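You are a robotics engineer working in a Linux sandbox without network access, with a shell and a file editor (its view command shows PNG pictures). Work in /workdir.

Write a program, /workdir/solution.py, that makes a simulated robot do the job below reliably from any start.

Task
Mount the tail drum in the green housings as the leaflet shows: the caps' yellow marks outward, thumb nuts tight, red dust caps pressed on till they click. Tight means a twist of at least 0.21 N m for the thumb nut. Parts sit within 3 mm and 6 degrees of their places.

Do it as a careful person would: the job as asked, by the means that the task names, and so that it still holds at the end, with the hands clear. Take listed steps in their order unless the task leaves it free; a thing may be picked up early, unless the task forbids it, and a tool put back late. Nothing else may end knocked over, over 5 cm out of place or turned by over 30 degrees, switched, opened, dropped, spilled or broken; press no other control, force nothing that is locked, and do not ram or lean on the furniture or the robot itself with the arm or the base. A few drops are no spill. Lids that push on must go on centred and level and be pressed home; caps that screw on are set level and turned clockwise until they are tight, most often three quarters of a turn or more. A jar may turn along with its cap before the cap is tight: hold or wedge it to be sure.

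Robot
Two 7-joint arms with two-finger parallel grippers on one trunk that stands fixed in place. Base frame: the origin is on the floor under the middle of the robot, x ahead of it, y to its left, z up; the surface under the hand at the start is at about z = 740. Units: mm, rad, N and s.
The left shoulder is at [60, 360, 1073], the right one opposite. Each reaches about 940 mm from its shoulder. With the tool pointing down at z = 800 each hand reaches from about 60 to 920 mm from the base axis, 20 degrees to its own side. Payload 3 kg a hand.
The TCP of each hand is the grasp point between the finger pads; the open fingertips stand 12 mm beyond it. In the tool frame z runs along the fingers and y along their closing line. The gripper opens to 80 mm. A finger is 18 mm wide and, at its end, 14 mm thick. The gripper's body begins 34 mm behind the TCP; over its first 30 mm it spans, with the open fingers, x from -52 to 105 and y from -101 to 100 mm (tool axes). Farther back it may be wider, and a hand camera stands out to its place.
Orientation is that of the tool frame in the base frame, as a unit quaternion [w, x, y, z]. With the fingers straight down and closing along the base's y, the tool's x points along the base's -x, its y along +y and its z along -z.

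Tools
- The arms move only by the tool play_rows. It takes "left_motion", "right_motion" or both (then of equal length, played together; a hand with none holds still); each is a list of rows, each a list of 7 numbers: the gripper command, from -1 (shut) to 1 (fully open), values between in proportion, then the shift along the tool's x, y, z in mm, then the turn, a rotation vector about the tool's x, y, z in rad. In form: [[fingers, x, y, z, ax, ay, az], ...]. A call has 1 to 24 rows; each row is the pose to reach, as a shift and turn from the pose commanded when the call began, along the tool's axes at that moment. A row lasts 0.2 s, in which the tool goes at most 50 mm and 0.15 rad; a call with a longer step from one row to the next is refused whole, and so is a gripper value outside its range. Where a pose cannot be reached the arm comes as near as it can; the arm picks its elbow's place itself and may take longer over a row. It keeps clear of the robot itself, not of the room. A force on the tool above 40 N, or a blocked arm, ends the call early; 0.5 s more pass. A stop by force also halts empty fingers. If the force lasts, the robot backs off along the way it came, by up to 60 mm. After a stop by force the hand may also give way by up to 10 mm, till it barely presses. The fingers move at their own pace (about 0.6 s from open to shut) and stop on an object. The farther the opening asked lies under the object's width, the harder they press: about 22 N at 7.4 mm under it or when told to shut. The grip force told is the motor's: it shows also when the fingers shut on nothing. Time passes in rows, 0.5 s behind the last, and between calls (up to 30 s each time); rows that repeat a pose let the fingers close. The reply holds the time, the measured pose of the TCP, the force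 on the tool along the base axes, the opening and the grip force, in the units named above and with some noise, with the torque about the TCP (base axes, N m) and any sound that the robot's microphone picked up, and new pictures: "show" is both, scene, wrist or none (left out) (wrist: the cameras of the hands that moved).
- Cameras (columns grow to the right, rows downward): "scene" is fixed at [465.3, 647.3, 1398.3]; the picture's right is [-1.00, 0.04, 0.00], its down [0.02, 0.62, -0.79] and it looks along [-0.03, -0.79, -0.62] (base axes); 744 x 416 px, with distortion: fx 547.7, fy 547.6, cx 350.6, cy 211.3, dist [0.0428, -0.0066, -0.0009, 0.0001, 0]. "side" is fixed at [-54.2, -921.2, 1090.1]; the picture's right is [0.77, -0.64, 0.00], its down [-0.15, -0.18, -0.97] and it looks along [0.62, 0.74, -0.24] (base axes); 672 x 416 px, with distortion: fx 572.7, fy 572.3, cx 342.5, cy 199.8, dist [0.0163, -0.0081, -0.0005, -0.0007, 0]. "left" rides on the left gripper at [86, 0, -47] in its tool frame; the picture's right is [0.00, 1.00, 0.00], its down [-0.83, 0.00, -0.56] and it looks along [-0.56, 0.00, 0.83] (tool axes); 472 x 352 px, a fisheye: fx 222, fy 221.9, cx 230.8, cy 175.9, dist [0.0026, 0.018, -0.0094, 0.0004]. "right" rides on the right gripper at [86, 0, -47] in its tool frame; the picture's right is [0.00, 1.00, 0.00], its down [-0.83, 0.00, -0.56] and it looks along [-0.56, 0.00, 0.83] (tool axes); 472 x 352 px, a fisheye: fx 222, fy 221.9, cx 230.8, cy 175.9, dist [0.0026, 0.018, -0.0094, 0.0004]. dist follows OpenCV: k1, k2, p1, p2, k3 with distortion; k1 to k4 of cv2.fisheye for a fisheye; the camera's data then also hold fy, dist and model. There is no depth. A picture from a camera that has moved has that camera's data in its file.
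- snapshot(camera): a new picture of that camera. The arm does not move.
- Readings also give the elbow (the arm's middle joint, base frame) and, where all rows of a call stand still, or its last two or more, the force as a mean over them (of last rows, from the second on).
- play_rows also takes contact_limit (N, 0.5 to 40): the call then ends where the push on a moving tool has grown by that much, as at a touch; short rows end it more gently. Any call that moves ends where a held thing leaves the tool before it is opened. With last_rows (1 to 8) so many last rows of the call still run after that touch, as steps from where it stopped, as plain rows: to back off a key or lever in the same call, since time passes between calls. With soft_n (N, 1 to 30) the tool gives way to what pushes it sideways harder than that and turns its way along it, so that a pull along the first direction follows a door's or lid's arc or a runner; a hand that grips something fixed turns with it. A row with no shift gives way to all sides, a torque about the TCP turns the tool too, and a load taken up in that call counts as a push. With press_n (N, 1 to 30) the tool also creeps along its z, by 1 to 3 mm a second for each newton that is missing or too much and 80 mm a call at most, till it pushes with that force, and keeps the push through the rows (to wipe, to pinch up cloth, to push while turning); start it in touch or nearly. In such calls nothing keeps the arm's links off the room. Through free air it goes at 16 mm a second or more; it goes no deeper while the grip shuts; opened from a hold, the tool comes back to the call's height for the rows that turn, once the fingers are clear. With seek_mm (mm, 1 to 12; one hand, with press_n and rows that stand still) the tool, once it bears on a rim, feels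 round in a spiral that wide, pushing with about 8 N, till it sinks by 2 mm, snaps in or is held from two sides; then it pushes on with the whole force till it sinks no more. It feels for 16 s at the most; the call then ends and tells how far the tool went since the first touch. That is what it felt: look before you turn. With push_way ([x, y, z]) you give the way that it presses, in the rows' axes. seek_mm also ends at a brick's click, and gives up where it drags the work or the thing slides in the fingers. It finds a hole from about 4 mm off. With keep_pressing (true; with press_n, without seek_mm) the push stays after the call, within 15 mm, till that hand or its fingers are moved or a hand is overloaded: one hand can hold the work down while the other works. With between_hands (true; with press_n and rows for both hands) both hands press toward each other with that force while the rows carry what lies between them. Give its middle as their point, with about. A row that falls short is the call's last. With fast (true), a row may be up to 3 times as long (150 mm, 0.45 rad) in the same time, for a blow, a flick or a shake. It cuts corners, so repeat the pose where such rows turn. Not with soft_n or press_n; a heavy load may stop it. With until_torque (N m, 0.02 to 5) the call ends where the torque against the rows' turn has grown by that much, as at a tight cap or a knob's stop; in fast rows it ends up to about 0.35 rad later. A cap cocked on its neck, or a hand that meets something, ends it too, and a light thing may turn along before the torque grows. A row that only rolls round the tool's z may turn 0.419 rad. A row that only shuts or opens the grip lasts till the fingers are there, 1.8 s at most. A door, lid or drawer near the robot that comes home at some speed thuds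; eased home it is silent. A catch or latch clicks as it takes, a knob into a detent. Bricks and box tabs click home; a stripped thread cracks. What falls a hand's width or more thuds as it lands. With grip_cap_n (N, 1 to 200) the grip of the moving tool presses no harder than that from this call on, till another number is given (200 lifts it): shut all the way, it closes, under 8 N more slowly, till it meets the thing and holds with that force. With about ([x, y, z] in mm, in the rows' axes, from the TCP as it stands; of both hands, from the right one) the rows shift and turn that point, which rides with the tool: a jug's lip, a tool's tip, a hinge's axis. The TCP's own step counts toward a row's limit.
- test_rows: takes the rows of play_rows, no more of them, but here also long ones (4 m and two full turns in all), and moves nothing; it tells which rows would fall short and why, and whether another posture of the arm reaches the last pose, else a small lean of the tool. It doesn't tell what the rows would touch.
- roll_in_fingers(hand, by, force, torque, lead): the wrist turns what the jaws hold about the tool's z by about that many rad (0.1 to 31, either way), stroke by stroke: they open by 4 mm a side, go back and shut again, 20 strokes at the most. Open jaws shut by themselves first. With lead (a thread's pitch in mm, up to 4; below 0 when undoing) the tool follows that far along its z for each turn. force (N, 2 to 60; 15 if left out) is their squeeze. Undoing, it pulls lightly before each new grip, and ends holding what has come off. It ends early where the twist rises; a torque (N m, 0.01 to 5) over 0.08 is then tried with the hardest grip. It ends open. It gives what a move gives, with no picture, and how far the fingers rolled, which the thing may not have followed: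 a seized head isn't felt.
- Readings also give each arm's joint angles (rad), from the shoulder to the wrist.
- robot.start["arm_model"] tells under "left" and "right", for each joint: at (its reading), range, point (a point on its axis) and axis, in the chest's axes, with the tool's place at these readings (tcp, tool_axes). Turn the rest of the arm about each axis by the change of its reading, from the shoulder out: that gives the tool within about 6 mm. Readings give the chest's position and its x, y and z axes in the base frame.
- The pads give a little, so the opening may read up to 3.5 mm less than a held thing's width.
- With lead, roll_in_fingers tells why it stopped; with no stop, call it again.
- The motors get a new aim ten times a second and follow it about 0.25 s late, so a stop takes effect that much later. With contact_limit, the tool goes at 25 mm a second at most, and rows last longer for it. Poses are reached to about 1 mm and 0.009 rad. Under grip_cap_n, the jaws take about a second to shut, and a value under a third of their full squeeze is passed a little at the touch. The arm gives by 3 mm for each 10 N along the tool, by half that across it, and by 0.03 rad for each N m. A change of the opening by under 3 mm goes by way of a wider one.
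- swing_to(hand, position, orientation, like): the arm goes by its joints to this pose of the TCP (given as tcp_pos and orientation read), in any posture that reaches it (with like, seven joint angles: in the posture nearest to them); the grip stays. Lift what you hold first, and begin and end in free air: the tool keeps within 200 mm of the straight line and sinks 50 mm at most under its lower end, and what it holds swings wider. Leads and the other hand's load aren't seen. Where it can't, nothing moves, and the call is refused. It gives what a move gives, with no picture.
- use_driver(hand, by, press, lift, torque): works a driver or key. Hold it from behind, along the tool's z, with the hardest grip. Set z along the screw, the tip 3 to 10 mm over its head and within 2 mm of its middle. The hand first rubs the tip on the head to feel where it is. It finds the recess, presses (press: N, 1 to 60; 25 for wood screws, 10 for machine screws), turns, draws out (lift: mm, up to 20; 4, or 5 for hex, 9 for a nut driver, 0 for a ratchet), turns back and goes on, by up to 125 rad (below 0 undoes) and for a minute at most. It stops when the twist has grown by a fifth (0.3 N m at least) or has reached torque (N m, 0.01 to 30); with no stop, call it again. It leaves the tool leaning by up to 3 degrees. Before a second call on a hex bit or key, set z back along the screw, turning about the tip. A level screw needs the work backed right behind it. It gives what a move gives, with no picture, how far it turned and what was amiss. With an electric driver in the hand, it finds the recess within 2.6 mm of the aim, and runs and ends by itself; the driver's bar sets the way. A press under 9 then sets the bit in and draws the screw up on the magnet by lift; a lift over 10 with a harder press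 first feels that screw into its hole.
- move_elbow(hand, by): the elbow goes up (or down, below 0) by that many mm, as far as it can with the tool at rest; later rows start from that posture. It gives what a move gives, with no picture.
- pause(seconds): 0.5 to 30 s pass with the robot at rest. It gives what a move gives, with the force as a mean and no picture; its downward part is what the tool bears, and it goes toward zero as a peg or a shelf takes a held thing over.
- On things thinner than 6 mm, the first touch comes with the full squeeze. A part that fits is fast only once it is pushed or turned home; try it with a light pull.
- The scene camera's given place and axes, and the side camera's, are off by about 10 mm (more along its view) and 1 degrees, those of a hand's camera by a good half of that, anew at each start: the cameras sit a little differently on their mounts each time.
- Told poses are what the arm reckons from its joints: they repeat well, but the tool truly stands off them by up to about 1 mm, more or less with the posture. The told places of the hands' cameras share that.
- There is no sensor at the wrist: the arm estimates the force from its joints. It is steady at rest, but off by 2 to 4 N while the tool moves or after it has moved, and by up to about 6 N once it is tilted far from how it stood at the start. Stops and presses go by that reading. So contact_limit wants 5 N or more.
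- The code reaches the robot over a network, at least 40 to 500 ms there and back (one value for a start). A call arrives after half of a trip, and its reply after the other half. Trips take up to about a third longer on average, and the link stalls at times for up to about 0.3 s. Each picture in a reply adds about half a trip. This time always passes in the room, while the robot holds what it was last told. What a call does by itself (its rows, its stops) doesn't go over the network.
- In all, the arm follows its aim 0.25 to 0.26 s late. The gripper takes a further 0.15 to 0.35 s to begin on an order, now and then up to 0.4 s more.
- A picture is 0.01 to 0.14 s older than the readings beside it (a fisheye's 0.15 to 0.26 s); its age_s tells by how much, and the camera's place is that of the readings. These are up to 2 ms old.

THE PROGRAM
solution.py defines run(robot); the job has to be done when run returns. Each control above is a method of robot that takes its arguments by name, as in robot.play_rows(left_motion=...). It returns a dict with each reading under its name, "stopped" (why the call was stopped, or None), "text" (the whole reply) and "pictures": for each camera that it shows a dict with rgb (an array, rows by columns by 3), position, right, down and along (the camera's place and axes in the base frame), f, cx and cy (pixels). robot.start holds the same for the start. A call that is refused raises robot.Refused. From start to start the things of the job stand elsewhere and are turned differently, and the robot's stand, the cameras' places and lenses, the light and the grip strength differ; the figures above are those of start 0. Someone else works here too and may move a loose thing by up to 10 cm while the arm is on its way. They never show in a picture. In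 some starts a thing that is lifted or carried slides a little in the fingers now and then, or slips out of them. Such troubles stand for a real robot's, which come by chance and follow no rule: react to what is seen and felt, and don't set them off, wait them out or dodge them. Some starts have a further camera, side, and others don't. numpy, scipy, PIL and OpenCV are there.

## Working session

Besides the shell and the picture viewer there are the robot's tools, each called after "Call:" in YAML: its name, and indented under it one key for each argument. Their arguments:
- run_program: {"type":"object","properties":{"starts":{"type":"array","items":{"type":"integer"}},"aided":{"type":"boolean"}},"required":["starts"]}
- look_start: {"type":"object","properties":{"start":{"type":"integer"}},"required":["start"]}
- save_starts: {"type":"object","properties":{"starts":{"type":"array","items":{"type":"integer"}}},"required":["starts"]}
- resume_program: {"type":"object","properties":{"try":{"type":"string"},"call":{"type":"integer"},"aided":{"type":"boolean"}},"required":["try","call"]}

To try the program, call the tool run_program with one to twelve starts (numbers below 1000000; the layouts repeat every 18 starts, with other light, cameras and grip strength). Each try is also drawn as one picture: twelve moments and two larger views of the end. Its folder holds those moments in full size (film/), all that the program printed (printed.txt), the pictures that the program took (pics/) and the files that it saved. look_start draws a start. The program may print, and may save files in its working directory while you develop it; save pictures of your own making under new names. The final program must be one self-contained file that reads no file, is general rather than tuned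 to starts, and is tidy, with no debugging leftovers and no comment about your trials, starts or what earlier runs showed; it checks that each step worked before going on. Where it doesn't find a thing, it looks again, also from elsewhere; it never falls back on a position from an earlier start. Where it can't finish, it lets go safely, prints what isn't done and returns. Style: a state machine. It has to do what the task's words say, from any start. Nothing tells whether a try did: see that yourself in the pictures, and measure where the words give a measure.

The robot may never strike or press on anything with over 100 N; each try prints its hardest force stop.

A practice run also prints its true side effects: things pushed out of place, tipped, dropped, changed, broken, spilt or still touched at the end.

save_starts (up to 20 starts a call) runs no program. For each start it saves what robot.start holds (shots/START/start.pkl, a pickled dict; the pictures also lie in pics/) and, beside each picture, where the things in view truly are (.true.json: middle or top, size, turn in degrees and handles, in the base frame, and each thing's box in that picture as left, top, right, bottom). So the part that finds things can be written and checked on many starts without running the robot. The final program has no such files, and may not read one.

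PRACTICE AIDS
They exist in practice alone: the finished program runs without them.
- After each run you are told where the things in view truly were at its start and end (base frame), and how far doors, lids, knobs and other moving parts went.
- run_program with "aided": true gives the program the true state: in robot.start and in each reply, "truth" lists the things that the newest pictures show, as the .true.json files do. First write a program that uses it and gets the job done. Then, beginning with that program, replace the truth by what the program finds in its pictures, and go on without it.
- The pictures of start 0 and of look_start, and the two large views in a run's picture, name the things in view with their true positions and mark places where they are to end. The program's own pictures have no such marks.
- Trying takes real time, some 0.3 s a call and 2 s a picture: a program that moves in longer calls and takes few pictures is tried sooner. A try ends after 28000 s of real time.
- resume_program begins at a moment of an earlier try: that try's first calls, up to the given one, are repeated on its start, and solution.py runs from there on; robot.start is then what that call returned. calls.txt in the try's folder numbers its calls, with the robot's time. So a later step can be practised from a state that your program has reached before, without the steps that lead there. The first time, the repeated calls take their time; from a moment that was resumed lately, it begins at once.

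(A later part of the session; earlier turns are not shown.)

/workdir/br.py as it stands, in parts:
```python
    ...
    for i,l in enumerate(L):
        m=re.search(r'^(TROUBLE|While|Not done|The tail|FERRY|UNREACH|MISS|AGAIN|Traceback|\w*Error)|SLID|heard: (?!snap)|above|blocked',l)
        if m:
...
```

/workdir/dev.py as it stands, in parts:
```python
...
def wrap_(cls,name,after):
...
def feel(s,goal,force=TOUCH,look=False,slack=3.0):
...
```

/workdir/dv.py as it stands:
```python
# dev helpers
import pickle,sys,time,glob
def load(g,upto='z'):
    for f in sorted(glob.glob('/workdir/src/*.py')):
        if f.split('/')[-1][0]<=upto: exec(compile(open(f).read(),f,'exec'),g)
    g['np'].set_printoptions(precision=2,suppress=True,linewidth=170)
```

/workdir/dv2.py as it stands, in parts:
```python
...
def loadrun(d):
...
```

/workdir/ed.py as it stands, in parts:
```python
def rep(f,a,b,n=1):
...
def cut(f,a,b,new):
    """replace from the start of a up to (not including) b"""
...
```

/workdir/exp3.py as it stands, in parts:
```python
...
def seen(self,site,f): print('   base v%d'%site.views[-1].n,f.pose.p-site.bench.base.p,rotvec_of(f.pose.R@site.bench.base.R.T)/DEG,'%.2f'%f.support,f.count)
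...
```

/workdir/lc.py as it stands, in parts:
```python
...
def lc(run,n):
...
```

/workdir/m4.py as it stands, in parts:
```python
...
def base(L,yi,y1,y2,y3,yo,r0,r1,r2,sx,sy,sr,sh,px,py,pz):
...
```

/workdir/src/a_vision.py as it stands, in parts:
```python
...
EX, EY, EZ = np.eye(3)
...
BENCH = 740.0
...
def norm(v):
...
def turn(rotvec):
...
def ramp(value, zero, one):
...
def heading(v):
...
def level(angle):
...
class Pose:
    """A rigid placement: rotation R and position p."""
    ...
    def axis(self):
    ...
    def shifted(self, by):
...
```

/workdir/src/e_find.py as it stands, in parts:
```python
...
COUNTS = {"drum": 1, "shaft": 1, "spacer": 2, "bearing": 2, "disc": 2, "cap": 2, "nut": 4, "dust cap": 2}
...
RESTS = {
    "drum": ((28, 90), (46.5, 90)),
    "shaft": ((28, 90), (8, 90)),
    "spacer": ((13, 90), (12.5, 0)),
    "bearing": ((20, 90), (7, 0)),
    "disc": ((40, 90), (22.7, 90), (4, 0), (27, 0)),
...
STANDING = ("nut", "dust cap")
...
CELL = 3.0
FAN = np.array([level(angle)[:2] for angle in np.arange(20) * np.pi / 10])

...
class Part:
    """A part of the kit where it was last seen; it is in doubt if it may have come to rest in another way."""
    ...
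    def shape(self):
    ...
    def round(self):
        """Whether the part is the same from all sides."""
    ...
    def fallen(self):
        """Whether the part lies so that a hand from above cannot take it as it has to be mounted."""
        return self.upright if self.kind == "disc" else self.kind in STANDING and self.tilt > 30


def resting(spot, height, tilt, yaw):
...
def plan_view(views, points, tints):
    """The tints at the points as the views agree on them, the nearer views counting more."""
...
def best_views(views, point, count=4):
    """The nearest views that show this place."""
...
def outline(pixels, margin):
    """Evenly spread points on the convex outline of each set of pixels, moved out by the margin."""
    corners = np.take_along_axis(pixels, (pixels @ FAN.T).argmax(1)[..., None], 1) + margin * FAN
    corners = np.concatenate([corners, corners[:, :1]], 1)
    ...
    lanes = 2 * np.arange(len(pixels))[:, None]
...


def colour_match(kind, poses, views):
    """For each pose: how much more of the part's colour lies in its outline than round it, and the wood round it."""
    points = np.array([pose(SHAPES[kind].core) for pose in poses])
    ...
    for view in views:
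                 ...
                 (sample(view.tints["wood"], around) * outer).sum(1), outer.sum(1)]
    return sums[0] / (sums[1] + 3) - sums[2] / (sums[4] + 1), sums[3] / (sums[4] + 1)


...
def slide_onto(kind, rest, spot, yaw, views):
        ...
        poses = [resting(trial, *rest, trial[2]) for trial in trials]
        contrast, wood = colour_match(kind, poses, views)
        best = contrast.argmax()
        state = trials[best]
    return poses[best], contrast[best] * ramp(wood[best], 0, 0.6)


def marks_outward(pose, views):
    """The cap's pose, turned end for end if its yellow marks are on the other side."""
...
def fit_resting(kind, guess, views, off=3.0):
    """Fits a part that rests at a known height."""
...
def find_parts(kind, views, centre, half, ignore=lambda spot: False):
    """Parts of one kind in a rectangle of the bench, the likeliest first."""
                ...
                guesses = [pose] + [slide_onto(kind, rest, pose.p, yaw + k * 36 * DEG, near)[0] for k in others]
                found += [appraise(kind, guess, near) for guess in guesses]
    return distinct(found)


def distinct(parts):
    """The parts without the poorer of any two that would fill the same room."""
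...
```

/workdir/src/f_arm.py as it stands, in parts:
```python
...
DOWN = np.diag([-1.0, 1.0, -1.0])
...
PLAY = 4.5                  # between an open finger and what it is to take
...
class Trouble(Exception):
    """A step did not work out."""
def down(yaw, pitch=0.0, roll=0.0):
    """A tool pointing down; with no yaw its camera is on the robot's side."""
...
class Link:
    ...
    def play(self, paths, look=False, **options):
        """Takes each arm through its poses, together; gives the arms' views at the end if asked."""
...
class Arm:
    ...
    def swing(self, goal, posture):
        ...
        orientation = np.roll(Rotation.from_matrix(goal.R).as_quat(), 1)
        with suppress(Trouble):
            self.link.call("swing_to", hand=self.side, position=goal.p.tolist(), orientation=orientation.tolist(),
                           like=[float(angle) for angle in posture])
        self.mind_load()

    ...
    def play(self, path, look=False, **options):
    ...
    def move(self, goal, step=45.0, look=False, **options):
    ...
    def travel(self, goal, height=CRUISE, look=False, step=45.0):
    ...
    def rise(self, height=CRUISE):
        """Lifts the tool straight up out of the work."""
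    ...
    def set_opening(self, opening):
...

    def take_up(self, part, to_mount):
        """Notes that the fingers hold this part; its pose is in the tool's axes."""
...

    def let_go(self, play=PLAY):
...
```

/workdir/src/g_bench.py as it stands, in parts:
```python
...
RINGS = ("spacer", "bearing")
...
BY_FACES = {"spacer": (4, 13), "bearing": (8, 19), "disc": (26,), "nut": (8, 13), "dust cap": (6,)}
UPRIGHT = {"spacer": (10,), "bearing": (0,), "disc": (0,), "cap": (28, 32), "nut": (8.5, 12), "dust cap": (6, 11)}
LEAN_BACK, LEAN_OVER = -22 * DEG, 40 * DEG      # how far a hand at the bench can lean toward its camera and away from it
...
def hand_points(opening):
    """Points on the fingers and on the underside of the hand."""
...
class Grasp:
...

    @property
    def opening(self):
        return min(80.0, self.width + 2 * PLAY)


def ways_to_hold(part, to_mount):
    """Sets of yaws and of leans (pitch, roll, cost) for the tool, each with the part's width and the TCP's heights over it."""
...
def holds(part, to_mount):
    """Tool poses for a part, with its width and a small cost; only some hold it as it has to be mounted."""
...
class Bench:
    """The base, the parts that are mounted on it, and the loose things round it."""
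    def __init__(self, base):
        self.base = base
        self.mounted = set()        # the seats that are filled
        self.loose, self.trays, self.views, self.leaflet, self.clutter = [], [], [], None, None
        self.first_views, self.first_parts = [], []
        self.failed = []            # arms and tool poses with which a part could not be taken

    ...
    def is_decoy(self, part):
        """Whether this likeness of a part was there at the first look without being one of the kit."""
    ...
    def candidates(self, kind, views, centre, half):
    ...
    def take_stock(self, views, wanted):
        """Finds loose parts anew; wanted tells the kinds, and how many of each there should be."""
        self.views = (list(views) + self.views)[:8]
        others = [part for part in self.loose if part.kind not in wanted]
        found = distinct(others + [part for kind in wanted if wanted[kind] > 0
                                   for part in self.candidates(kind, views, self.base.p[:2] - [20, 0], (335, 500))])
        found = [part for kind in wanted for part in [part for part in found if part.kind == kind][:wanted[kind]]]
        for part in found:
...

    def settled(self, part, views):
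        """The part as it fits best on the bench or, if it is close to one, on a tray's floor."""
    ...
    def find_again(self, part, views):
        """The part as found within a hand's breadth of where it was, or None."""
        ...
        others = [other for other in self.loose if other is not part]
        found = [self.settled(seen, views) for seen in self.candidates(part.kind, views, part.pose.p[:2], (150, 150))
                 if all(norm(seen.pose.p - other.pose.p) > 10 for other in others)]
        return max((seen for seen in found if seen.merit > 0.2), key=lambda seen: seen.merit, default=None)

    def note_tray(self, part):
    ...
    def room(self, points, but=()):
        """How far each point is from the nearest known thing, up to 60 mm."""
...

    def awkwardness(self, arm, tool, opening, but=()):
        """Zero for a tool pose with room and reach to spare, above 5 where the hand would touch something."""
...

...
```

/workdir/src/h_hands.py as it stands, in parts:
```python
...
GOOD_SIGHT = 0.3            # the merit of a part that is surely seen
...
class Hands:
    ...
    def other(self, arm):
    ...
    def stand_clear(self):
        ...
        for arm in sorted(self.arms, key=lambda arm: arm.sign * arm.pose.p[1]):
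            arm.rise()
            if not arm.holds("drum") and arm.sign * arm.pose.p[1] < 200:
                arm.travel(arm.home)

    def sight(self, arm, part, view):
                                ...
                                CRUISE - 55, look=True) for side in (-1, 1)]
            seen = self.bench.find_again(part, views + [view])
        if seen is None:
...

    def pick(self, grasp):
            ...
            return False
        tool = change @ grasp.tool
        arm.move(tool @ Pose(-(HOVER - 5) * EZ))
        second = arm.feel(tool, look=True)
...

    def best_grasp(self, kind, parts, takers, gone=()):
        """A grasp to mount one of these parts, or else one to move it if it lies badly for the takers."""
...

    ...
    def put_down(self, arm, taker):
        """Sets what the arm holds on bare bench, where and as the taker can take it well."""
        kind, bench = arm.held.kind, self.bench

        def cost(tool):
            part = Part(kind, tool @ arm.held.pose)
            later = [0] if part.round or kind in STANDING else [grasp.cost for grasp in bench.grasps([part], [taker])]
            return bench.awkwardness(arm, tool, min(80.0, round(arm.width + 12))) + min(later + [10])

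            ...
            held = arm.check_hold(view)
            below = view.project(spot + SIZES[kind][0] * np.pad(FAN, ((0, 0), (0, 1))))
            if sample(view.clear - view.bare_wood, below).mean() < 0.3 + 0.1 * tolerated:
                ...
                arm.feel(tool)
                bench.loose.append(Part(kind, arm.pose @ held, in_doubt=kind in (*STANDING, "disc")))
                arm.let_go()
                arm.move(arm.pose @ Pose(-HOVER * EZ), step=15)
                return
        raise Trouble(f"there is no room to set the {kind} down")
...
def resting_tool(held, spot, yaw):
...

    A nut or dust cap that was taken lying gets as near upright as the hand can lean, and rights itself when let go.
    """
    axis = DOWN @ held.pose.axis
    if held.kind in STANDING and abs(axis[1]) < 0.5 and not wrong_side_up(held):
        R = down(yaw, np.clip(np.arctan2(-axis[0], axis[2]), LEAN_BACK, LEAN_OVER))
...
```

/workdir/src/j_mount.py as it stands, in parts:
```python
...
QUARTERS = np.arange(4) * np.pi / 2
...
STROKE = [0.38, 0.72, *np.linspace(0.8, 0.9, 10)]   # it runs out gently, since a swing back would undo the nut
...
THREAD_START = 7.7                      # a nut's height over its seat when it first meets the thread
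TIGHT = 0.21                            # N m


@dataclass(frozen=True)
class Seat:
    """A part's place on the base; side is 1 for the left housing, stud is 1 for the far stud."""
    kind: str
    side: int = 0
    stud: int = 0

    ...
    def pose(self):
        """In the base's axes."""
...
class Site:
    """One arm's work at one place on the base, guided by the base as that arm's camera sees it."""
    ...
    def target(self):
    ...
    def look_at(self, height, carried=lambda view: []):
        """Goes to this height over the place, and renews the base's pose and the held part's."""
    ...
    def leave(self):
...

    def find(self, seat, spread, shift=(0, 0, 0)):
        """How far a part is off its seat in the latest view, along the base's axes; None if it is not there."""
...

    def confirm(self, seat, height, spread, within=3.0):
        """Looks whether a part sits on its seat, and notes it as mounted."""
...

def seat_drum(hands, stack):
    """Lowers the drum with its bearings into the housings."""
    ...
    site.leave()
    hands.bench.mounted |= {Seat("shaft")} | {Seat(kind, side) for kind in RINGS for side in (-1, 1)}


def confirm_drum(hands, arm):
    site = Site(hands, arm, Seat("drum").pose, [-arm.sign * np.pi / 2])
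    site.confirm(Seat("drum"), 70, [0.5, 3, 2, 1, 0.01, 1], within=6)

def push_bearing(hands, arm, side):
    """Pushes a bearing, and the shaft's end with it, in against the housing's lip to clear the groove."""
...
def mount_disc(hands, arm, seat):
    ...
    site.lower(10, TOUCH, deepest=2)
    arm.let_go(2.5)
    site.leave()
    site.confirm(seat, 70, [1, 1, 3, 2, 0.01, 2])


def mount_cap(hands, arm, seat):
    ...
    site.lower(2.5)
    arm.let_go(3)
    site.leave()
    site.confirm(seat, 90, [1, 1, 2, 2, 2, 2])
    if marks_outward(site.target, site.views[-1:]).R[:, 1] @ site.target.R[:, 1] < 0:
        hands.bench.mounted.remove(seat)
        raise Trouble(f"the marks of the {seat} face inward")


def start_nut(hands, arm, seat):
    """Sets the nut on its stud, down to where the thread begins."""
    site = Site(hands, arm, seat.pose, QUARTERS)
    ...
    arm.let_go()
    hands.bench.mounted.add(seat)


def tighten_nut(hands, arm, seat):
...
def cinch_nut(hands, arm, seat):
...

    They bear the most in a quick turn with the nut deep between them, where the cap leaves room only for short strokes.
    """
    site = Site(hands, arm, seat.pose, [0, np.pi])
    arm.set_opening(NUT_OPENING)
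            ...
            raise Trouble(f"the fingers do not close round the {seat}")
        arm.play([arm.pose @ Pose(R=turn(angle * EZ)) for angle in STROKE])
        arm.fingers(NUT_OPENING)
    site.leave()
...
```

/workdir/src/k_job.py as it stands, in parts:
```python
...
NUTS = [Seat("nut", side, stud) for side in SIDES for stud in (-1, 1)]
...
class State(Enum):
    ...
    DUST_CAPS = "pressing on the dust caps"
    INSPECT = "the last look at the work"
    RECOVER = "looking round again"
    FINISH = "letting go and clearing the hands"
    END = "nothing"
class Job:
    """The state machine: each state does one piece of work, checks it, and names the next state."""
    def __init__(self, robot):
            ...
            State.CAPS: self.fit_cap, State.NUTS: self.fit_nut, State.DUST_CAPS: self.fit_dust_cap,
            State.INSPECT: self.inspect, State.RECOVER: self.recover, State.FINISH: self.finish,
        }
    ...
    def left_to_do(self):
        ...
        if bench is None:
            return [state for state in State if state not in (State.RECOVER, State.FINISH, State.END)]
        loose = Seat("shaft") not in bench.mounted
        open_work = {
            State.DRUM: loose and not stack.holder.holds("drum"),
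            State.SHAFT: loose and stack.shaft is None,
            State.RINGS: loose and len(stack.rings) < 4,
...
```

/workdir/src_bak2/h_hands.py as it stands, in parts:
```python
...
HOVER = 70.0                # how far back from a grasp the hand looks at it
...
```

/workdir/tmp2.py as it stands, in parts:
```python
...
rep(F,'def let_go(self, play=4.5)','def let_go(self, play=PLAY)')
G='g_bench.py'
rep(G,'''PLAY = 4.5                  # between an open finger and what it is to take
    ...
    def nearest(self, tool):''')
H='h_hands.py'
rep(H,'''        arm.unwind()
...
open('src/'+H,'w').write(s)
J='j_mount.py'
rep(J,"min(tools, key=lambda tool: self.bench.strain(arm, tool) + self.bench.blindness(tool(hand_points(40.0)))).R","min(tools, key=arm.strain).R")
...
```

View /workdir/v/a.png

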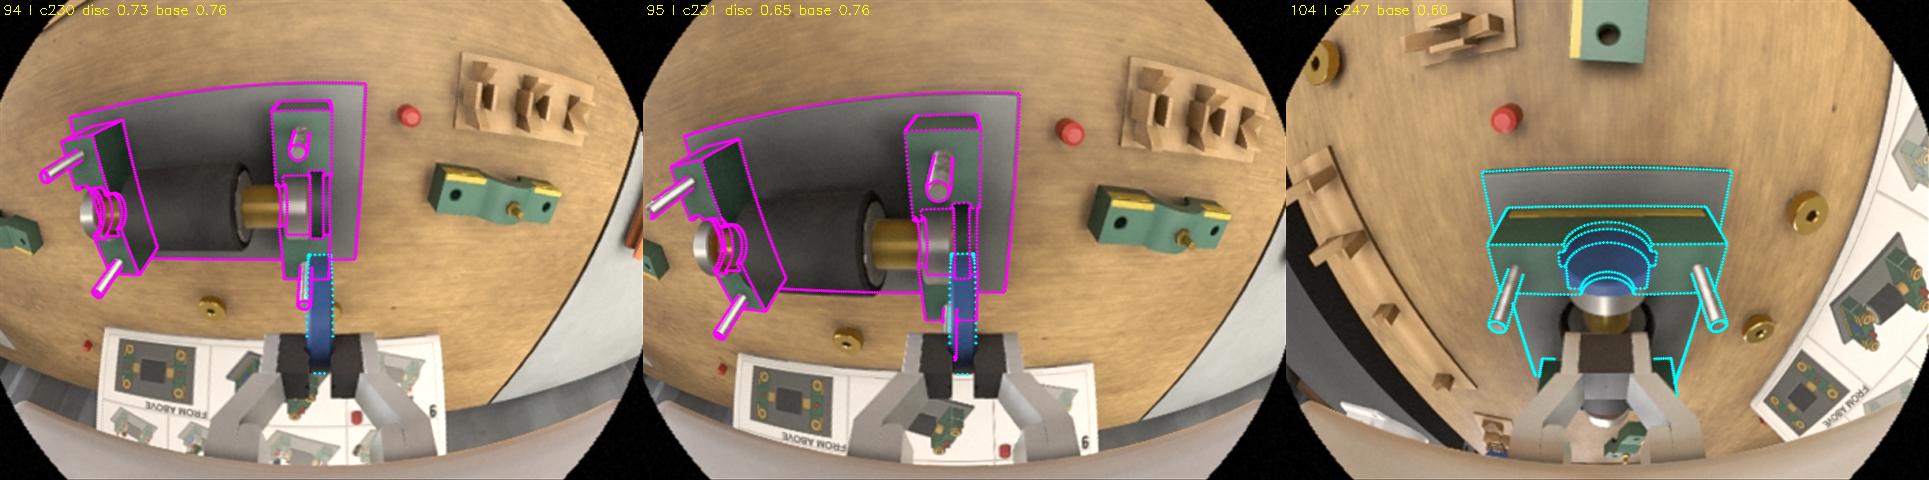

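```bash
cd /workdir; grep -h "^stock" runs/046_start60/printed.txt | cut -c1-230; grep -h "^stock" runs/046_start58/printed.txt | cut -c1-130; cat t2.py; cat ts.py; sed -n 60,183p src/b_shapes.py
```

```text
stock [510.23  71.76 784.04] drum(638,289,767)0.63 shaft(363,58,768)0.51 spacer(310,-109,752)0.58 spacer(434,224,752)0.49 bearing(270,-7,759)0.49 bearing(555,450,759)0.36 disc(334,-267,779)0.57 disc(376,332,779)0.57 cap(470,-160,7
stock [510.43  71.67 783.95] drum(231,73,786)0.17 shaft(363,58,767)0.52 spacer(310,-109,752)0.59 spacer(596,-169,752)0.58 bearing(549,-216,759)0.44 bearing(665,225,759)0.18 disc(335,-267,779)0.68 disc(375,332,779)0.59 cap(470,-161
stock [510.38  71.85 783.98] drum(682,232,768)0.14 shaft(363,58,767)0.53 spacer(596,-169,752)0.59 spacer(310,-109,752)0.56 bearing(549,-216,759)0.50 bearing(270,-7,760)0.50 disc(335,-266,779)0.58 disc(376,332,779)0.54 cap(470,-160
stock [510.39  71.78 784.04] shaft(363,58,768)0.52 spacer(596,-169,752)0.59 spacer(310,-109,753)0.58 bearing(270,-7,759)0.51 bearing(549,-216,759)0.48 disc(335,-267,779)0.59 disc(376,332,779)0.56 cap(470,-161,739)0.65 cap(279,357,
stock [510.71  71.86 783.94] drum(231,73,786)0.17 shaft(363,58,767)0.52 spacer(596,-169,752)0.57 spacer(311,-109,752)0.57 bearing(550,-216,759)0.43 bearing(665,225,759)0.18 disc(335,-267,779)0.68 disc(375,332,779)0.61 cap(279,357,
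stock [559.96 -29.24 784.24] drum(514,255,768)0.66 shaft(400,-89,767)0.54 spacer(476,114,753)0.66 spacer(359,-352,752)0.56 bearing
stock [560.01 -29.59 784.07] drum(574,353,768)0.57 shaft(399,-89,767)0.45 spacer(476,114,752)0.64 spacer(359,-352,752)0.58 bearing
stock [559.98 -28.97 784.08] drum(575,353,768)0.51 shaft(400,-90,767)0.57 spacer(359,-352,752)0.57 spacer(477,113,752)0.56 bearing
stock [560.19 -29.37 784.21] drum(575,354,768)0.57 shaft(399,-90,767)0.53 spacer(477,113,753)0.64 spacer(359,-352,752)0.58 bearing
stock [560.42 -29.5  784.16] drum(575,353,768)0.56 shaft(399,-89,767)0.42 spacer(476,114,752)0.62 spacer(358,-353,752)0.51 bearing
# survey views of logged runs -> stock
from dv import *; load(globals()); exec(open('/workdir/dv2.py').read())
import re as _re
for d in sorted(glob.glob('/workdir/runs/'+sys.argv[1])):
    L,V=loadrun(d); N=[n for n in L['notes'] if n[0]=='base' and len(n[1])>2]
    idx=sys.argv[2]
    if idx=='first':
        n=[n for n in N if min(n[1])>=17][0]; k=18 if max(n[1])<26 else 20; W=V[k:k+8]
    else: n=N[-1]; W=V[-8:]
    B=Bench(Pose(*n[3])); t=time.time()
    B.take_stock(W,COUNTS)
    print(d[-11:],'%.0fs'%(time.time()-t),len(B.loose),' '.join('%s(%d,%d,%d|%d,%d)%.2f'%(p.kind,*p.pose.p,p.tilt,heading(p.pose.axis)/DEG,p.merit) for p in B.loose if idx!='first' and p.kind in('disc','nut','dust cap','bearing') or p.fallen or p.merit<.35 or p.kind=='disc' and p.pose.p[2]<775))
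# rivals at the hover views of logged runs
from dv import *; load(globals()); exec(open('/workdir/dv2.py').read())
import time
out=[]
for d in sorted(glob.glob('/workdir/runs/'+sys.argv[1])):
    L,V=loadrun(d); N=L['notes']
    for a,b in zip(N,N[1:]):
        if a[0]==b[0] and a[0] in sys.argv[2].split(',') and len(a[1])==1 and a[1]==b[1] and np.allclose(a[2][0],b[2][0]) and a[2][0][2]<790:
            v=V[a[1][0]]; kind=a[0]; g=Pose(*a[2])
            seen=max((appraise(kind,g,[v],off) for off in (3,5)),key=lambda s:s.merit)
            t=time.time(); res=[]
            full=RESTS[kind]
            for r in full:
                RESTS[kind]=(r,)
                F=[p for p in find_parts(kind,[v],g.p[:2],(45,45)) if norm(v.project(p.pose.p)-v.project(g.p))<15]
                res.append(F[0].merit if F else 0)
            RESTS[kind]=full
            print(d[-11:],v.n,kind,'z%.0f tilt%.0f'%(g.p[2],seen.tilt),'%.2f'%seen.merit,np.round(res,2),'%.1fs'%(time.time()-t),'<<<' if max(res[1:]+[0])>seen.merit-0.03 else '')
            hidden |= np.maximum(near.max(1), 0) < np.minimum(far.min(1), 1)
        return hidden

    def edges(self, eye):
        """Points and tangents of the edges and outlines that the shape shows to the eye."""
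        points, tangents = [self.points], [self.tangents]
        for at, radius, low, high in self.barrels:
            distance = norm((eye - at)[:2])
            if distance > radius * 1.05:
                heights = np.linspace(low, high, max(3, round((high - low) / 1.5)))
                for side in (-1, 1):
                    foot = at + radius * level(heading(eye - at) + side * np.arccos(radius / distance))
                    points.append(foot + np.outer(heights, EZ))
                    tangents.append(np.tile(EZ, (len(heights), 1)))
        points, tangents = np.vstack(points), np.vstack(tangents)
        shown = ~self.blocks(eye, points)
        return points[shown], tangents[shown]

    @cached_property
    def cloud(self):
        """Points that fill the shape, about 4 mm apart."""
        clouds = []
        for is_round, centre, half in self.solids:
            steps = [np.linspace(-h, h, int(h / 2) + 2) for h in half]
            grid = np.stack(np.meshgrid(*steps), -1).reshape(-1, 3)
            if is_round:
                grid[:, :2] *= (half[0] / np.maximum(np.hypot(grid[:, 0], grid[:, 1]), half[0]))[:, None]
            clouds.append(grid + centre)
        return np.vstack(clouds)

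    @cached_property
    def bounds(self):
        return self.cloud.min(0), self.cloud.max(0)

    @cached_property
    def core(self):
        """Some sixty points spread through the shape, a little inside its skin."""
        cloud = self.cloud
        picked, distance = [], np.linalg.norm(cloud - cloud.mean(0), axis=1)
        for _ in range(60):
            picked.append(cloud[distance.argmax()])
            distance = np.minimum(distance, np.linalg.norm(cloud - picked[-1], axis=1))
        return picked - 1.2 * unit(picked - cloud.mean(0))

    def gap(self, points):
        """Each point's distance from the shape, below zero inside it."""
        gaps = []
        for is_round, centre, half in self.solids:
            over = np.abs(points - centre) - half
            if is_round:
                over = np.stack([np.linalg.norm((points - centre)[..., :2], axis=-1) - half[0], over[..., 2]], -1)
            gaps.append(np.linalg.norm(np.maximum(over, 0), axis=-1) + np.minimum(over.max(-1), 0))
        return np.min(gaps, 0)


def shown_edges(shape, pose, view, screens=()):
    """The shape's edges in the base frame that are in the picture and behind no screen."""
    points, tangents = shape.edges(pose.inv(view.pose.p))
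    points, tangents = pose(points), tangents @ pose.R.T
    shown = view.shows(points)
    for other, place in screens:
        shown &= ~other.blocks(place.inv(view.pose.p), place.inv(points), shrink=-0.8)
    return points[shown], tangents[shown]


def seek_edges(view, points, tangents, reach):
    """For each point: the image normal, the offset along it of the best edge nearby, its strength."""
    pixels = view.project(points)
    along = unit(view.project(points + 0.2 * tangents) - pixels)
    normal = along[:, ::-1] * [-1, 1]
    offsets = np.arange(-reach - 1, reach + 1.01, 0.5)
    spots = pixels[:, None] + offsets[:, None] * normal[:, None]
    profile = sum(sample(view.opponent, spots + k * along[:, None]) for k in (-1, 0, 1)) / 3
    slope = np.linalg.norm(profile[:, 2:] - profile[:, :-2], axis=-1)
    inner = slope[:, 1:-1]
    strength = inner / (profile[:, 2:-2, 0] + 60)
    peak = (inner >= slope[:, :-2]) & (inner > slope[:, 2:])
    merit = peak * np.tanh(strength / 0.12) * np.exp(-0.5 * (offsets[2:-2] / (0.6 * reach)) ** 2)
    rows, best = np.arange(len(points)), merit.argmax(1)
    before, top, after = (slope[rows, best + k] for k in range(3))
    fine = 0.25 * (after - before) / np.maximum(2 * top - before - after, 1e-3)
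    return normal, offsets[2:-2][best] + np.clip(fine, -0.3, 0.3), strength[rows, best] * peak[rows, best]


@dataclass
class Fit:
    """A fitted pose; support is the share of the expected edges that lie where they should."""
    pose: Pose
    support: float
    count: int


def fit(shape, guess, views, spread, axes=np.eye(3), screens=(), reaches=(5, 4, 3, 2, 1.5, 1.5)):
    """Moves the shape onto the edges in the pictures.

    spread holds how far the guess may be off along (mm) and about (degrees) the given axes.
    """
    frame = np.kron(np.eye(2), axes)
    prior = frame @ np.diag(1 / (np.array(spread, float) * np.repeat([1, DEG], 3)) ** 2) @ frame.T
    pose, support, count = guess, 0.0, 0
    for reach in reaches:
        slopes, offsets, trusts = [], [], []
        for view in views:
            points, tangents = shown_edges(shape, pose, view, screens)
            if len(points) < 8:
                continue
            normal, offset, strength = seek_edges(view, points, tangents, reach)
            pixels = view.project(points)
            pull = np.stack([((view.project(points + 0.1 * e) - pixels) * normal).sum(1) for e in np.eye(3)], 1) * 10
            slopes.append(np.hstack([pull, np.cross(points - pose.p, pull)]))
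            offsets.append(offset)
            trusts.append(np.tanh(strength / 0.06) ** 2)
        if not slopes:
            return Fit(guess, 0.0, 0)
        slope, offset, trust = np.vstack(slopes), np.concatenate(offsets), np.concatenate(trusts)
        count = len(offset)
        moved = np.concatenate([pose.p - guess.p, rotvec_of(pose.R @ guess.R.T)])
        step = np.zeros(6)
        for _ in range(4):
            weight = trust / (1 + ((offset - slope @ step) / (0.35 * reach)) ** 2) ** 2 * 4 / max(1, count / 60)
            step = np.linalg.solve(slope.T * weight @ slope + prior, slope.T * weight @ offset - prior @ moved)
        support = float(np.mean(trust * np.exp(-0.5 * ((offset - slope @ step) / 0.8) ** 2)))
        pose = pose.nudged(step)
    return Fit(pose, support, count)
```

```bash
cd /workdir; cp -r src src_bak8; cat > t3.py <<'E'
# margins of the first survey for two wood ramps
from dv import *; load(globals()); exec(open('/workdir/dv2.py').read())
def appraise(kind, guess, views, off=3.0):
    result = fit_resting(kind, guess, views, off)
    contrast, wood = colour_match(kind, [result.pose], views)
    p=Part(kind, result.pose, float(np.sqrt(max(contrast[0], 0) * ramp(wood[0], 0, 0.3)) * result.support)); p.c=(contrast[0],wood[0],result.support)
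    return p
RESTS['drum']+=((38.2,0),)
out=[]
for d in sorted(glob.glob('/workdir/runs/'+sys.argv[1])):
    L,V=loadrun(d); N=[n for n in L['notes'] if n[0]=='base' and len(n[1])>2]
    n=[n for n in N if min(n[1])>=17][0]; k=18 if max(n[1])<26 else 20; W=V[k:k+8]
    B=Bench(Pose(*n[3])); t=time.time()
    F=distinct([p for kind in COUNTS for p in B.candidates(kind,W,B.base.p[:2]-[20,0],(335,500))])
    out.append((d,[(p.kind,p.pose.p,p.c) for p in F]))
    s=d[-7:]
    for kind,c in COUNTS.items():
        for top in (.3,.6):
            m=sorted([np.sqrt(max(p.c[0],0)*ramp(p.c[1],0,top))*p.c[2] for p in F if p.kind==kind],reverse=True)+[0]*5
            if top==.3: show_=m[c-1]-m[c]<.22
            if show_: s+=(' %s'%kind if top==.3 else '')+' %.2f/%.2f'%(m[c-1],m[c])
    print(s,'%.0fs'%(time.time()-t),flush=True)
E
(python t3.py '046*' > v/t3a.txt 2>&1 &) ; python t3.py '027*' > v/t3b.txt 2>&1; sleep 20; cat v/t3a.txt v/t3b.txt
```

```text
start54 shaft 0.60/0.39 0.60/0.38 nut 0.65/0.48 0.65/0.40 19s
start55 shaft 0.55/0.33 0.55/0.31 19s
start56 shaft 0.55/0.37 0.55/0.36 nut 0.59/0.38 0.59/0.35 18s
start57 bearing 0.31/0.13 0.31/0.12 dust cap 0.22/0.00 0.22/0.00 17s
start58 shaft 0.54/0.37 0.54/0.36 bearing 0.45/0.23 0.45/0.23 17s
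start59 shaft 0.50/0.34 0.50/0.32 nut 0.59/0.41 0.59/0.38 17s
start60 shaft 0.51/0.37 0.51/0.36 18s
start61 shaft 0.60/0.38 0.60/0.38 17s
start62 shaft 0.51/0.40 0.51/0.38 bearing 0.50/0.29 0.50/0.25 17s
start63 shaft 0.54/0.36 0.54/0.35 17s
start36 shaft 0.50/0.31 0.50/0.28 nut 0.56/0.37 0.56/0.31 18s
start40 shaft 0.43/0.33 0.43/0.31 bearing 0.39/0.20 0.39/0.17 19s
start41 18s
start42 shaft 0.39/0.32 0.39/0.31 17s
start43 shaft 0.57/0.36 0.57/0.34 17s
start45 shaft 0.43/0.37 0.43/0.35 17s
start46 17s
start47 shaft 0.40/0.31 0.40/0.30 17s
start50 17s
start52 shaft 0.52/0.44 0.52/0.44 16s
```

```bash
cd /workdir; cat ed.py; cat > e.py <<'E'
exec(open('/workdir/ed.py').read())
# ---- finding
rep('e_find.py','"drum": ((28, 90), (46.5, 90)),','"drum": ((28, 90), (46.5, 90), (38.2, 0)),')
rep('e_find.py','return self.upright if self.kind == "disc" else self.kind in STANDING and self.tilt > 30',
 'return self.upright if self.kind in ("drum", "disc") else self.kind in STANDING and self.tilt > 30')
rep('e_find.py','''    """For each pose: how much more of the part's colour lies in its outline than round it, and the wood round it."""''',
'''    """For each pose: how much more of the part's colour lies in its outline than round it, if wood shows round it."""''')
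rep('e_find.py','''    return sums[0] / (sums[1] + 3) - sums[2] / (sums[4] + 1), sums[3] / (sums[4] + 1)''',
'''    return sums[0] / (sums[1] + 3) - sums[2] / (sums[4] + 1), ramp(sums[3] / (sums[4] + 1), 0, 0.3)''')
rep('e_find.py','''        contrast, wood = colour_match(kind, poses, views)
        best = contrast.argmax()
        state = trials[best]
    return poses[best], contrast[best] * ramp(wood[best], 0, 0.6)''','''        contrast, on_wood = colour_match(kind, poses, views)
        best = contrast.argmax()
        state = trials[best]
    return poses[best], contrast[best] * on_wood[best]''')
rep('e_find.py','''    contrast, wood = colour_match(kind, [result.pose], views)
    return Part(kind, result.pose, float(np.sqrt(max(contrast[0], 0) * ramp(wood[0], 0, 0.6)) * result.support))''',
'''    contrast, on_wood = colour_match(kind, [result.pose], views)
    return Part(kind, result.pose, float(np.sqrt(max(contrast[0], 0) * on_wood[0]) * result.support))''')
rep('e_find.py','''                found += [appraise(kind, guess, near) for guess in guesses]''',
'''                guesses += [pose @ Pose(5 * end * EZ) for end in (-1, 1) if kind == "drum" and rest[1]]
                found += [appraise(kind, guess, near) for guess in guesses]''')
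rep('e_find.py','"""For each pose: how much more of the part\'s colour lies in its outline than round it, if wood shows round it."""',
 '"""For each pose: how much more of the part\'s colour lies in its outline than round it, and whether wood shows there."""')
rep('g_bench.py','''        found = [self.settled(seen, views) for seen in self.candidates(part.kind, views, part.pose.p[:2], (150, 150))
                 if all(norm(seen.pose.p - other.pose.p) > 10 for other in others)]
''','''        found = [self.settled(seen, views) for seen in self.candidates(part.kind, views, part.pose.p[:2], (150, 150))
                 if all(norm(seen.pose.p - other.pose.p) > 10 for other in others)]
        found += [appraise(part.kind, part.pose, some) for some in (views, views[:2])]
''')
E
python e.py; cat > q.py <<'E'
exec(open('/workdir/lc.py').read())
def probe(run,ck,ids,kind,at):
    H,J,st=lc(run,ck); L,V=loadrun(run); B=H.bench
    views=[V[i] for i in ids]
    F=find_parts(kind,views,np.array(at,float),(150,150),B.on_base)
    for p in F[:3]:
        c,w=colour_match(kind,[p.pose],best_views(views,p.pose.p))
        print(run,kind,p.pose.p.round(),p.pose.axis.round(2),'merit %.2f'%p.merit,'contrast %.2f wood %.2f'%(c[0],w[0]),'decoy',B.is_decoy(p), [v.n for v in best_views(views,p.pose.p)])
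    print()
    return B,V
probe('046_start58',48,[44,45,43],'drum',(575,354))
probe('046_start58',14,[33,34,32],'drum',(565,308))
B,V=probe('046_start60',75,[54,55,53],'drum',(682,232))
probe('046_start60',75,[54,55],'drum',(682,232))
for k in (34,45,56,64): probe('046_start60',75,range(k,k+8),'drum',(682,232))
g=resting((683,232),38.2,0,0)
for ids in ([54],[55],[53],[36,38],[47,49]):
    p=appraise('drum',g,[V[i] for i in ids]); print(ids,p.pose.p,p.merit,colour_match('drum',[p.pose],[V[i] for i in ids]))
B,V=probe('046_start55',126,[73,74],'spacer',(652,-475))
g=resting((652.4,-474.5),12.5,0,0)
for ids in ([72],[73],[74],[73,74],[72,73,74]):
    p=appraise('spacer',g,[V[i] for i in ids]); print(ids,p.pose.p,p.merit,colour_match('spacer',[p.pose],[V[i] for i in ids]))
E
python q.py
```

```text
def rep(f,a,b,n=1):
    p='/workdir/src/'+f if not f.endswith('.py') or '/' not in f and f[1]=='_' else f
    s=open(p).read()
    assert s.count(a)>=1, ('missing',a[:80])
    assert n==0 or s.count(a)==n, ('count',s.count(a),a[:80])
    open(p,'w').write(s.replace(a,b))
def cut(f,a,b,new):
    """replace from the start of a up to (not including) b"""
    p='/workdir/src/'+f; s=open(p).read(); i=s.index(a); j=s.index(b,i+1) if b else len(s)
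    open(p,'w').write(s[:i]+new+s[j:])
046_start58 drum [575. 354. 768.] [0.94 0.35 0.  ] merit 0.53 contrast 0.55 wood 1.00 decoy False [43, 45, 44]
046_start58 drum [475. 393. 768.] [1.   0.01 0.  ] merit 0.06 contrast 0.19 wood 1.00 decoy True [43, 45, 44]

046_start58 drum [575. 354. 768.] [ 0.94  0.35 -0.  ] merit 0.57 contrast 0.59 wood 1.00 decoy False [32, 34, 33]
046_start58 drum [440. 400. 778.] [-0. -0.  1.] merit 0.06 contrast 0.17 wood 0.80 decoy True [34, 33]

046_start60 drum [687. 233. 768.] [-0.97  0.24 -0.  ] merit 0.12 contrast 0.42 wood 1.00 decoy False [53]
046_start60 drum [732. 172. 787.] [-0.96  0.27  0.  ] merit 0.08 contrast 0.31 wood 0.70 decoy True [53, 54, 55]

046_start60 drum [728. 158. 778.] [-0.  0.  1.] merit 0.12 contrast 0.41 wood 0.66 decoy True [54, 55]
046_start60 drum [669. 234. 778.] [ 0. -0.  1.] merit 0.08 contrast 0.29 wood 1.00 decoy False [54, 55]

046_start60 drum [683. 234. 778.] [-0.  0.  1.] merit 0.51 contrast 0.47 wood 1.00 decoy False [38, 36, 37, 40]
046_start60 drum [735. 156. 768.] [0.44 0.9  0.  ] merit 0.10 contrast 0.35 wood 0.38 decoy True [38, 37, 36, 40]

046_start60 drum [683. 234. 778.] [-0.  0.  1.] merit 0.56 contrast 0.57 wood 1.00 decoy False [49, 47, 48, 51]
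046_start60 drum [529. 190. 768.] [1.   0.03 0.  ] merit 0.06 contrast 0.14 wood 1.00 decoy True [49, 47, 48, 51]

046_start60 drum [684. 234. 778.] [-0.  0.  1.] merit 0.52 contrast 0.52 wood 1.00 decoy False [60, 58, 59, 62]
046_start60 drum [734. 159. 778.] [ 0. -0.  1.] merit 0.05 contrast 0.29 wood 0.13 decoy True [60, 58, 62, 61]

046_start60 drum [684. 234. 778.] [-0.  0.  1.] merit 0.53 contrast 0.49 wood 1.00 decoy False [68, 66, 67, 70]
046_start60 drum [732. 148. 768.] [ 0.4   0.92 -0.  ] merit 0.10 contrast 0.34 wood 0.49 decoy True [68, 67, 66, 70]

[54] [683.56 233.46 778.06] 0.4215375624040018 (array([0.26]), array([1.]))
[55] [683.74 233.58 778.05] 0.46134294071050336 (array([0.31]), array([1.]))
[53] [683.95 233.66 777.96] 0.3207749961187633 (array([0.25]), array([0.7]))
[36, 38] [683.95 233.76 778.15] 0.46505258076897577 (array([0.35]), array([1.]))
[47, 49] [683.94 234.02 778.15] 0.5453184426250135 (array([0.51]), array([1.]))
046_start55 spacer [ 652. -474.  753.] [0. 0. 1.] merit 0.57 contrast 0.82 wood 1.00 decoy False [73, 74]
046_start55 spacer [ 775. -345.  753.] [-1.   -0.09  0.  ] merit 0.37 contrast 0.83 wood 1.00 decoy False [74, 73]
046_start55 spacer [ 792. -622.  753.] [-0.97  0.23  0.  ] merit 0.17 contrast 0.16 wood 1.00 decoy False [74]

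[72] [ 652.75 -474.22  752.52] 0.17606301278872485 (array([0.29]), array([1.]))
[73] [ 652.82 -474.15  752.48] 0.5630899702375151 (array([0.71]), array([1.]))
[74] [ 652.23 -474.94  752.47] 0.6001426520474854 (array([0.92]), array([1.]))
[73, 74] [ 652.44 -474.31  752.53] 0.5753002318277204 (array([0.82]), array([1.]))
[72, 73, 74] [ 652.59 -474.27  752.56] 0.4217020498723811 (array([0.65]), array([1.]))
```

```bash
cd /workdir; cat > e.py <<'E'
exec(open('/workdir/ed.py').read())
rep('g_bench.py','''        found += [appraise(part.kind, part.pose, some) for some in (views, views[:2])]
        return max((seen for seen in found if seen.merit > 0.2), key=lambda seen: seen.merit, default=None)''',
'''        best = max(found + [appraise(part.kind, part.pose, views)], key=lambda seen: seen.merit)
        return best if best.merit > 0.2 else None''')
rep('h_hands.py','''            seen = self.bench.find_again(part, views + [view])''','''            seen = self.bench.find_again(part, views + [view] * (seen.merit >= GOOD_SIGHT))''')
# earlier sightings stay in the running
rep('g_bench.py','''        """Finds loose parts anew; wanted tells the kinds, and how many of each there should be."""''',
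'''        """Finds loose parts anew; wanted tells the kinds, and how many of each there should be.

        An earlier sighting counts half, for a part that these views happen to miss.
        """''')
rep('g_bench.py','''        found = distinct(others + [part for kind in wanted if wanted[kind] > 0
                                   for part in self.candidates(kind, views, self.base.p[:2] - [20, 0], (335, 500))])
''','''        earlier = [Part(part.kind, part.pose, min(part.merit, 0.6) / 2) for part in self.loose if part.kind in wanted]
        found = distinct(others + earlier + [part for kind in wanted if wanted[kind] > 0 for part in
                                             self.candidates(kind, views, self.base.p[:2] - [20, 0], (335, 500))])
''')
# the upright drum is tipped over
rep('g_bench.py','UPRIGHT = {"spacer": (10,),','UPRIGHT = {"drum": (20, 30), "spacer": (10,),')
rep('h_hands.py','''    A nut or dust cap that was taken lying gets as near upright as the hand can lean, and rights itself when let go.
    """
    axis = DOWN @ held.pose.axis
    if held.kind in STANDING''','''    A nut or dust cap that was taken lying, or the drum if it stood, gets as near to its proper rest as the hand can
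    lean, and tips the rest of the way when let go.
    """
    axis = DOWN @ held.pose.axis
    if held.kind == "drum" and held.upright:
        R = down(yaw, LEAN_OVER)
    elif held.kind in STANDING''')
rep('h_hands.py','later = [0] if part.round or kind in STANDING else','later = [0] if part.round or kind in STANDING or tipping else')
rep('h_hands.py','''        kind, bench = arm.held.kind, self.bench

        def cost''','''        kind, bench = arm.held.kind, self.bench
        tipping = kind == "drum" and arm.held.upright

        def cost''')
rep('h_hands.py','in_doubt=kind in (*STANDING, "disc")))','in_doubt=tipping or kind in (*STANDING, "disc")))')
E
python e.py; grep -n "holds(\"drum\")" src/*.py
```

```text
src/f_arm.py:214:        if abs(joints[0] - joints[2]) > 1.1 and self.pose.axis[2] < -0.85 and not self.holds("drum"):
src/f_arm.py:226:            if self.holds("drum") or self.pose.near(self.home, 5, 3):
src/h_hands.py:73:        if other.holds("drum"):
src/h_hands.py:86:            if not arm.holds("drum") and arm.sign * arm.pose.p[1] < 200:
src/h_hands.py:166:                if arm.held and not (arm.holds("drum") and arm.ready_to_mount):
src/k_job.py:73:            State.DRUM: loose and not stack.holder.holds("drum"),
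src/k_job.py:132:        if self.stack.holder.holds("drum"):
src/k_job.py:182:        if stack.holder.holds("drum"):
```

```bash
cd /workdir; cat > e.py <<'E'
exec(open('/workdir/ed.py').read())
rep('h_hands.py',' or tipping else',' else')
rep('h_hands.py','''        tipping = kind == "drum" and arm.held.upright
''','')
rep('h_hands.py','in_doubt=tipping or kind in (*STANDING, "disc")))','in_doubt=kind in (*STANDING, "drum", "disc")))')
# the drum as it is to be mounted
rep('f_arm.py','''    def take_up(self, part, to_mount):''','''    @property
    def bears_drum(self):
        """Whether it holds the drum as it is to be mounted, with whatever is on it."""
        return self.holds("drum") and self.ready_to_mount

    def take_up(self, part, to_mount):''')
rep('f_arm.py','and not self.holds("drum"):','and not self.bears_drum:')
rep('f_arm.py','if self.holds("drum") or self.pose','if self.bears_drum or self.pose')
rep('h_hands.py','if other.holds("drum"):','if other.bears_drum:')
rep('h_hands.py','if not arm.holds("drum") and arm.sign','if not arm.bears_drum and arm.sign')
rep('h_hands.py','if arm.held and not (arm.holds("drum") and arm.ready_to_mount):','if arm.held and not arm.bears_drum:')
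rep('k_job.py','holder.holds("drum")','holder.bears_drum',3)
# idle fingers open before the hand rises
rep('h_hands.py','''            arm.rise()
            if not arm.bears_drum''','''            if not arm.held and arm.grip == -1 and arm.width > 3:
                arm.let_go()
            arm.rise()
            if not arm.bears_drum''')
# the check is a state of its own
rep('g_bench.py','''        self.mounted = set()        # the seats that are filled
''','''        self.mounted = set()        # the seats that are filled
        self.unchecked = None       # the arm and the seat of a part that has been let go but not yet seen there
''')
rep('j_mount.py','''TIGHT = 0.21                            # N m
''','''TIGHT = 0.21                            # N m
# The look at a part that has been let go: the tool's yaws and height, the part's play along and about the base's axes.
CHECKS = {
    "drum": (QUARTERS[1::2], 70, [0.5, 3, 2, 1, 0.01, 1]),
    "disc": (QUARTERS[::2], 70, [1, 1, 3, 2, 0.01, 2]),
    "cap": (QUARTERS[::2], 90, [1, 1, 2, 2, 2, 2]),
    "dust cap": (QUARTERS, 40, [1, 1, 3, 2, 2, 0.01]),
}
''')
rep('j_mount.py','''    def find(self, seat, spread''','''    def release(self, seat, play=PLAY):
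        self.bench.unchecked = self.arm, seat
        self.arm.let_go(play)
        self.leave()

    def find(self, seat, spread''')
cut('j_mount.py','    def confirm(','def seat_drum(','''    def shows_seated(self, seat, height, spread):
        """Looks, from up to three heights, whether a part sits on its seat."""
        for extra in (0, 25, -12):
            self.look_at(height + extra)
            off = self.find(seat, spread)
            if off is not None and norm(off) < (6 if seat.kind == "drum" else 3):
                return True
        return False


def check_seat(hands, arm, seat):
    """Notes a part as mounted if it is seen on its seat, a cap with its yellow marks outward."""
    yaws, height, spread = CHECKS[seat.kind]
    site = Site(hands, arm, seat.pose, yaws)
    seated = site.shows_seated(seat, height, spread)
    hands.bench.unchecked = None
    if not seated:
        raise Trouble(f"the {seat} is not seen on its seat")
    if seat.kind == "cap" and marks_outward(site.target, site.views[-1:]).R[:, 1] @ site.target.R[:, 1] < 0:
        raise Trouble(f"the marks of the {seat} face inward")
    hands.bench.mounted.add(seat)


''')
cut('j_mount.py','''    arm.let_go()
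    site.leave()
    hands.bench.mounted |=''','def push_bearing','''    hands.bench.mounted |= {Seat("shaft")} | {Seat(kind, side) for kind in RINGS for side in (-1, 1)}
    site.release(Seat("drum"))


''')
rep('j_mount.py','''    arm.let_go(2.5)
    site.leave()
    site.confirm(seat, 70, [1, 1, 3, 2, 0.01, 2])
''','''    site.release(seat, 2.5)
''')
cut('j_mount.py','''    arm.let_go(3)
''','def start_nut','''    site.release(seat, 3)


''')
rep('j_mount.py','''    arm.let_go()
    hands.bench.mounted.add(seat)
''','''    hands.bench.mounted.add(seat)
    arm.let_go()
''')
rep('j_mount.py','''    arm.let_go()
    site.leave()
    site.confirm(seat, 40, [1, 1, 3, 2, 2, 0.01])''','''    site.release(seat)''')
rep('j_mount.py','''        arm.play([arm.pose @ Pose(R=turn(angle * EZ)) for angle in STROKE])
''','''        with suppress(Trouble):
            arm.play([arm.pose @ Pose(R=turn(angle * EZ)) for angle in STROKE])
''')
rep('j_mount.py','''short strokes.
    """''','''short strokes.
    A stroke that is stopped by force merely ends early.
    """''')
rep('k_job.py','''    INSPECT = "the last look at the work"
''','''    INSPECT = "the last look at the work"
    CHECK = "looking whether a part sits on its seat"
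''')
rep('k_job.py','State.INSPECT: self.inspect, State.RECOVER','State.INSPECT: self.inspect, State.CHECK: self.check,\n            State.RECOVER')
rep('k_job.py','if state not in (State.RECOVER, State.FINISH, State.END)]','if state not in (State.CHECK, State.RECOVER, State.FINISH, State.END)]')
rep('k_job.py','''        open_work = {
''','''        open_work = {
            State.CHECK: bench.unchecked,
''')
rep('k_job.py','''        if self.stack.holder.bears_drum:
            seat_drum(self.hands, self.stack)
        confirm_drum(self.hands, self.stack.holder)
''','''        if self.stack.holder.bears_drum:
            seat_drum(self.hands, self.stack)
        else:
            self.hands.bench.unchecked = self.stack.holder, Seat("drum")
''')
rep('k_job.py','''                mounted.remove(seat)
                self.tight.discard(seat)
                site.confirm(seat, 100, [1, 1, 2, 2, 2, 0.01])
                self.tight |= {seat} & set(NUTS)
        self.inspected = True
''','''                if not site.shows_seated(seat, 100, [1, 1, 2, 2, 2, 0.01]):
                    mounted.remove(seat)
                    self.tight.discard(seat)
                    raise Trouble(f"the {seat} is not seen on its seat")
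        self.inspected = True

    def check(self):
        check_seat(self.hands, *self.hands.bench.unchecked)
''')
E
python e.py; python build.py; grep -n "screens=bench.on_seats()" src/j_mount.py
```

```text
2292 lines
81:                       screens=bench.on_seats(), reaches=reaches)
```

```bash
cd /workdir; cat > e.py <<'E'
exec(open('/workdir/ed.py').read())
rep('g_bench.py','''    def awkwardness(self''','''    def hemmed_in(self, grasp):
        """Whether the part has been missed twice and the fingers have no room round it."""
        missed = sum(norm(tool.p - grasp.part.pose.p) < 45 for _, tool in self.failed)
        return missed >= 2 and self.room(grasp.tool(hand_points(grasp.opening)), [grasp.part]).min() < 3

    def way_out(self, part):
        """The level direction in which there is the most bare bench beside a part."""
        def bare(way):
            spots = part.pose.p * [1, 1, 0] + BENCH * EZ + np.outer([20, 40, 60], way)
            return self.room(spots + 8 * EZ, [part]).sum() + 40 * plan_view(self.views, spots, ["wood"]).sum()
        return max(np.pad(FAN, ((0, 0), (0, 1))), key=bare)

    def awkwardness(self''')
rep('h_hands.py','''        tool = change @ grasp.tool
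        arm.move(tool @ Pose(-(HOVER - 5) * EZ))''','''        if self.bench.hemmed_in(grasp):
            self.draw_out(arm, part)
            return False
        tool = change @ grasp.tool
        arm.move(tool @ Pose(-(HOVER - 5) * EZ))''')
rep('h_hands.py','''    def best_grasp(self''','''    def draw_out(self, arm, part):
        """Sets the shut fingertips on top of a part and draws it a little toward open bench."""
        way = self.bench.way_out(part)
        top = np.array([*part.pose.p[:2], part.pose(part.shape.cloud)[:, 2].max() + 12]) + 3 * way
        tool = min((Pose(top, down(heading(way) + yaw)) for yaw in np.arange(4) * np.pi / 2),
                   key=lambda tool: self.bench.awkwardness(arm, tool, 0.0, [part]) - 2 * abs(tool.R[:, 1] @ way))
        arm.set_opening(0)
        arm.travel(tool.shifted(25 * EZ))
        arm.feel(tool.shifted(-4 * EZ), slack=6)
        arm.move(arm.pose.shifted(24 * way), step=3)
        arm.move(arm.pose.shifted(HOVER * EZ), step=15)
        part.pose, part.in_doubt = part.pose.shifted(20 * way), True

    def best_grasp(self''')
rep('e_find.py','FAN = np.array([level(angle)[:2] for angle in np.arange(20) * np.pi / 10])','FAN = np.array([level(angle) for angle in np.arange(20) * np.pi / 10])')
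rep('e_find.py','(pixels @ FAN.T).argmax(1)[..., None], 1) + margin * FAN','(pixels @ FAN[:, :2].T).argmax(1)[..., None], 1) + margin * FAN[:, :2]')
rep('g_bench.py','np.pad(FAN, ((0, 0), (0, 1)))','FAN')
rep('h_hands.py','np.pad(FAN, ((0, 0), (0, 1)))','FAN')
E
python e.py; cat >> dev.py <<'E'
wrap_(Hands,'draw_out',lambda s,r,a,p: print('DRAWN',a.side,p.kind,p.pose.p,a.pose.p))
Bench.unchecked=None
E
sed -i 's/FERRY|UNREACH/FERRY|DRAWN|PASSED|UNREACH/' br.py
cat > cfg.py <<'E'
import os
RESUME={55:'/workdir/runs/046_start55/ck_25.pkl',60:'/workdir/runs/046_start60/ck_59.pkl',58:'/workdir/runs/046_start58/ck_14.pkl'}[START]
_due=Job.due
def due(s):
    r=_due(s)
    if r is STOP: raise RuntimeError('enough')
    return r
Job.due=due
E
(echo "START=55; STOP=State.SEAT"; cat cfg.py) > cfg1.py; python build.py hook.py dev.py cfg1.py
```

```text
2471 lines
```

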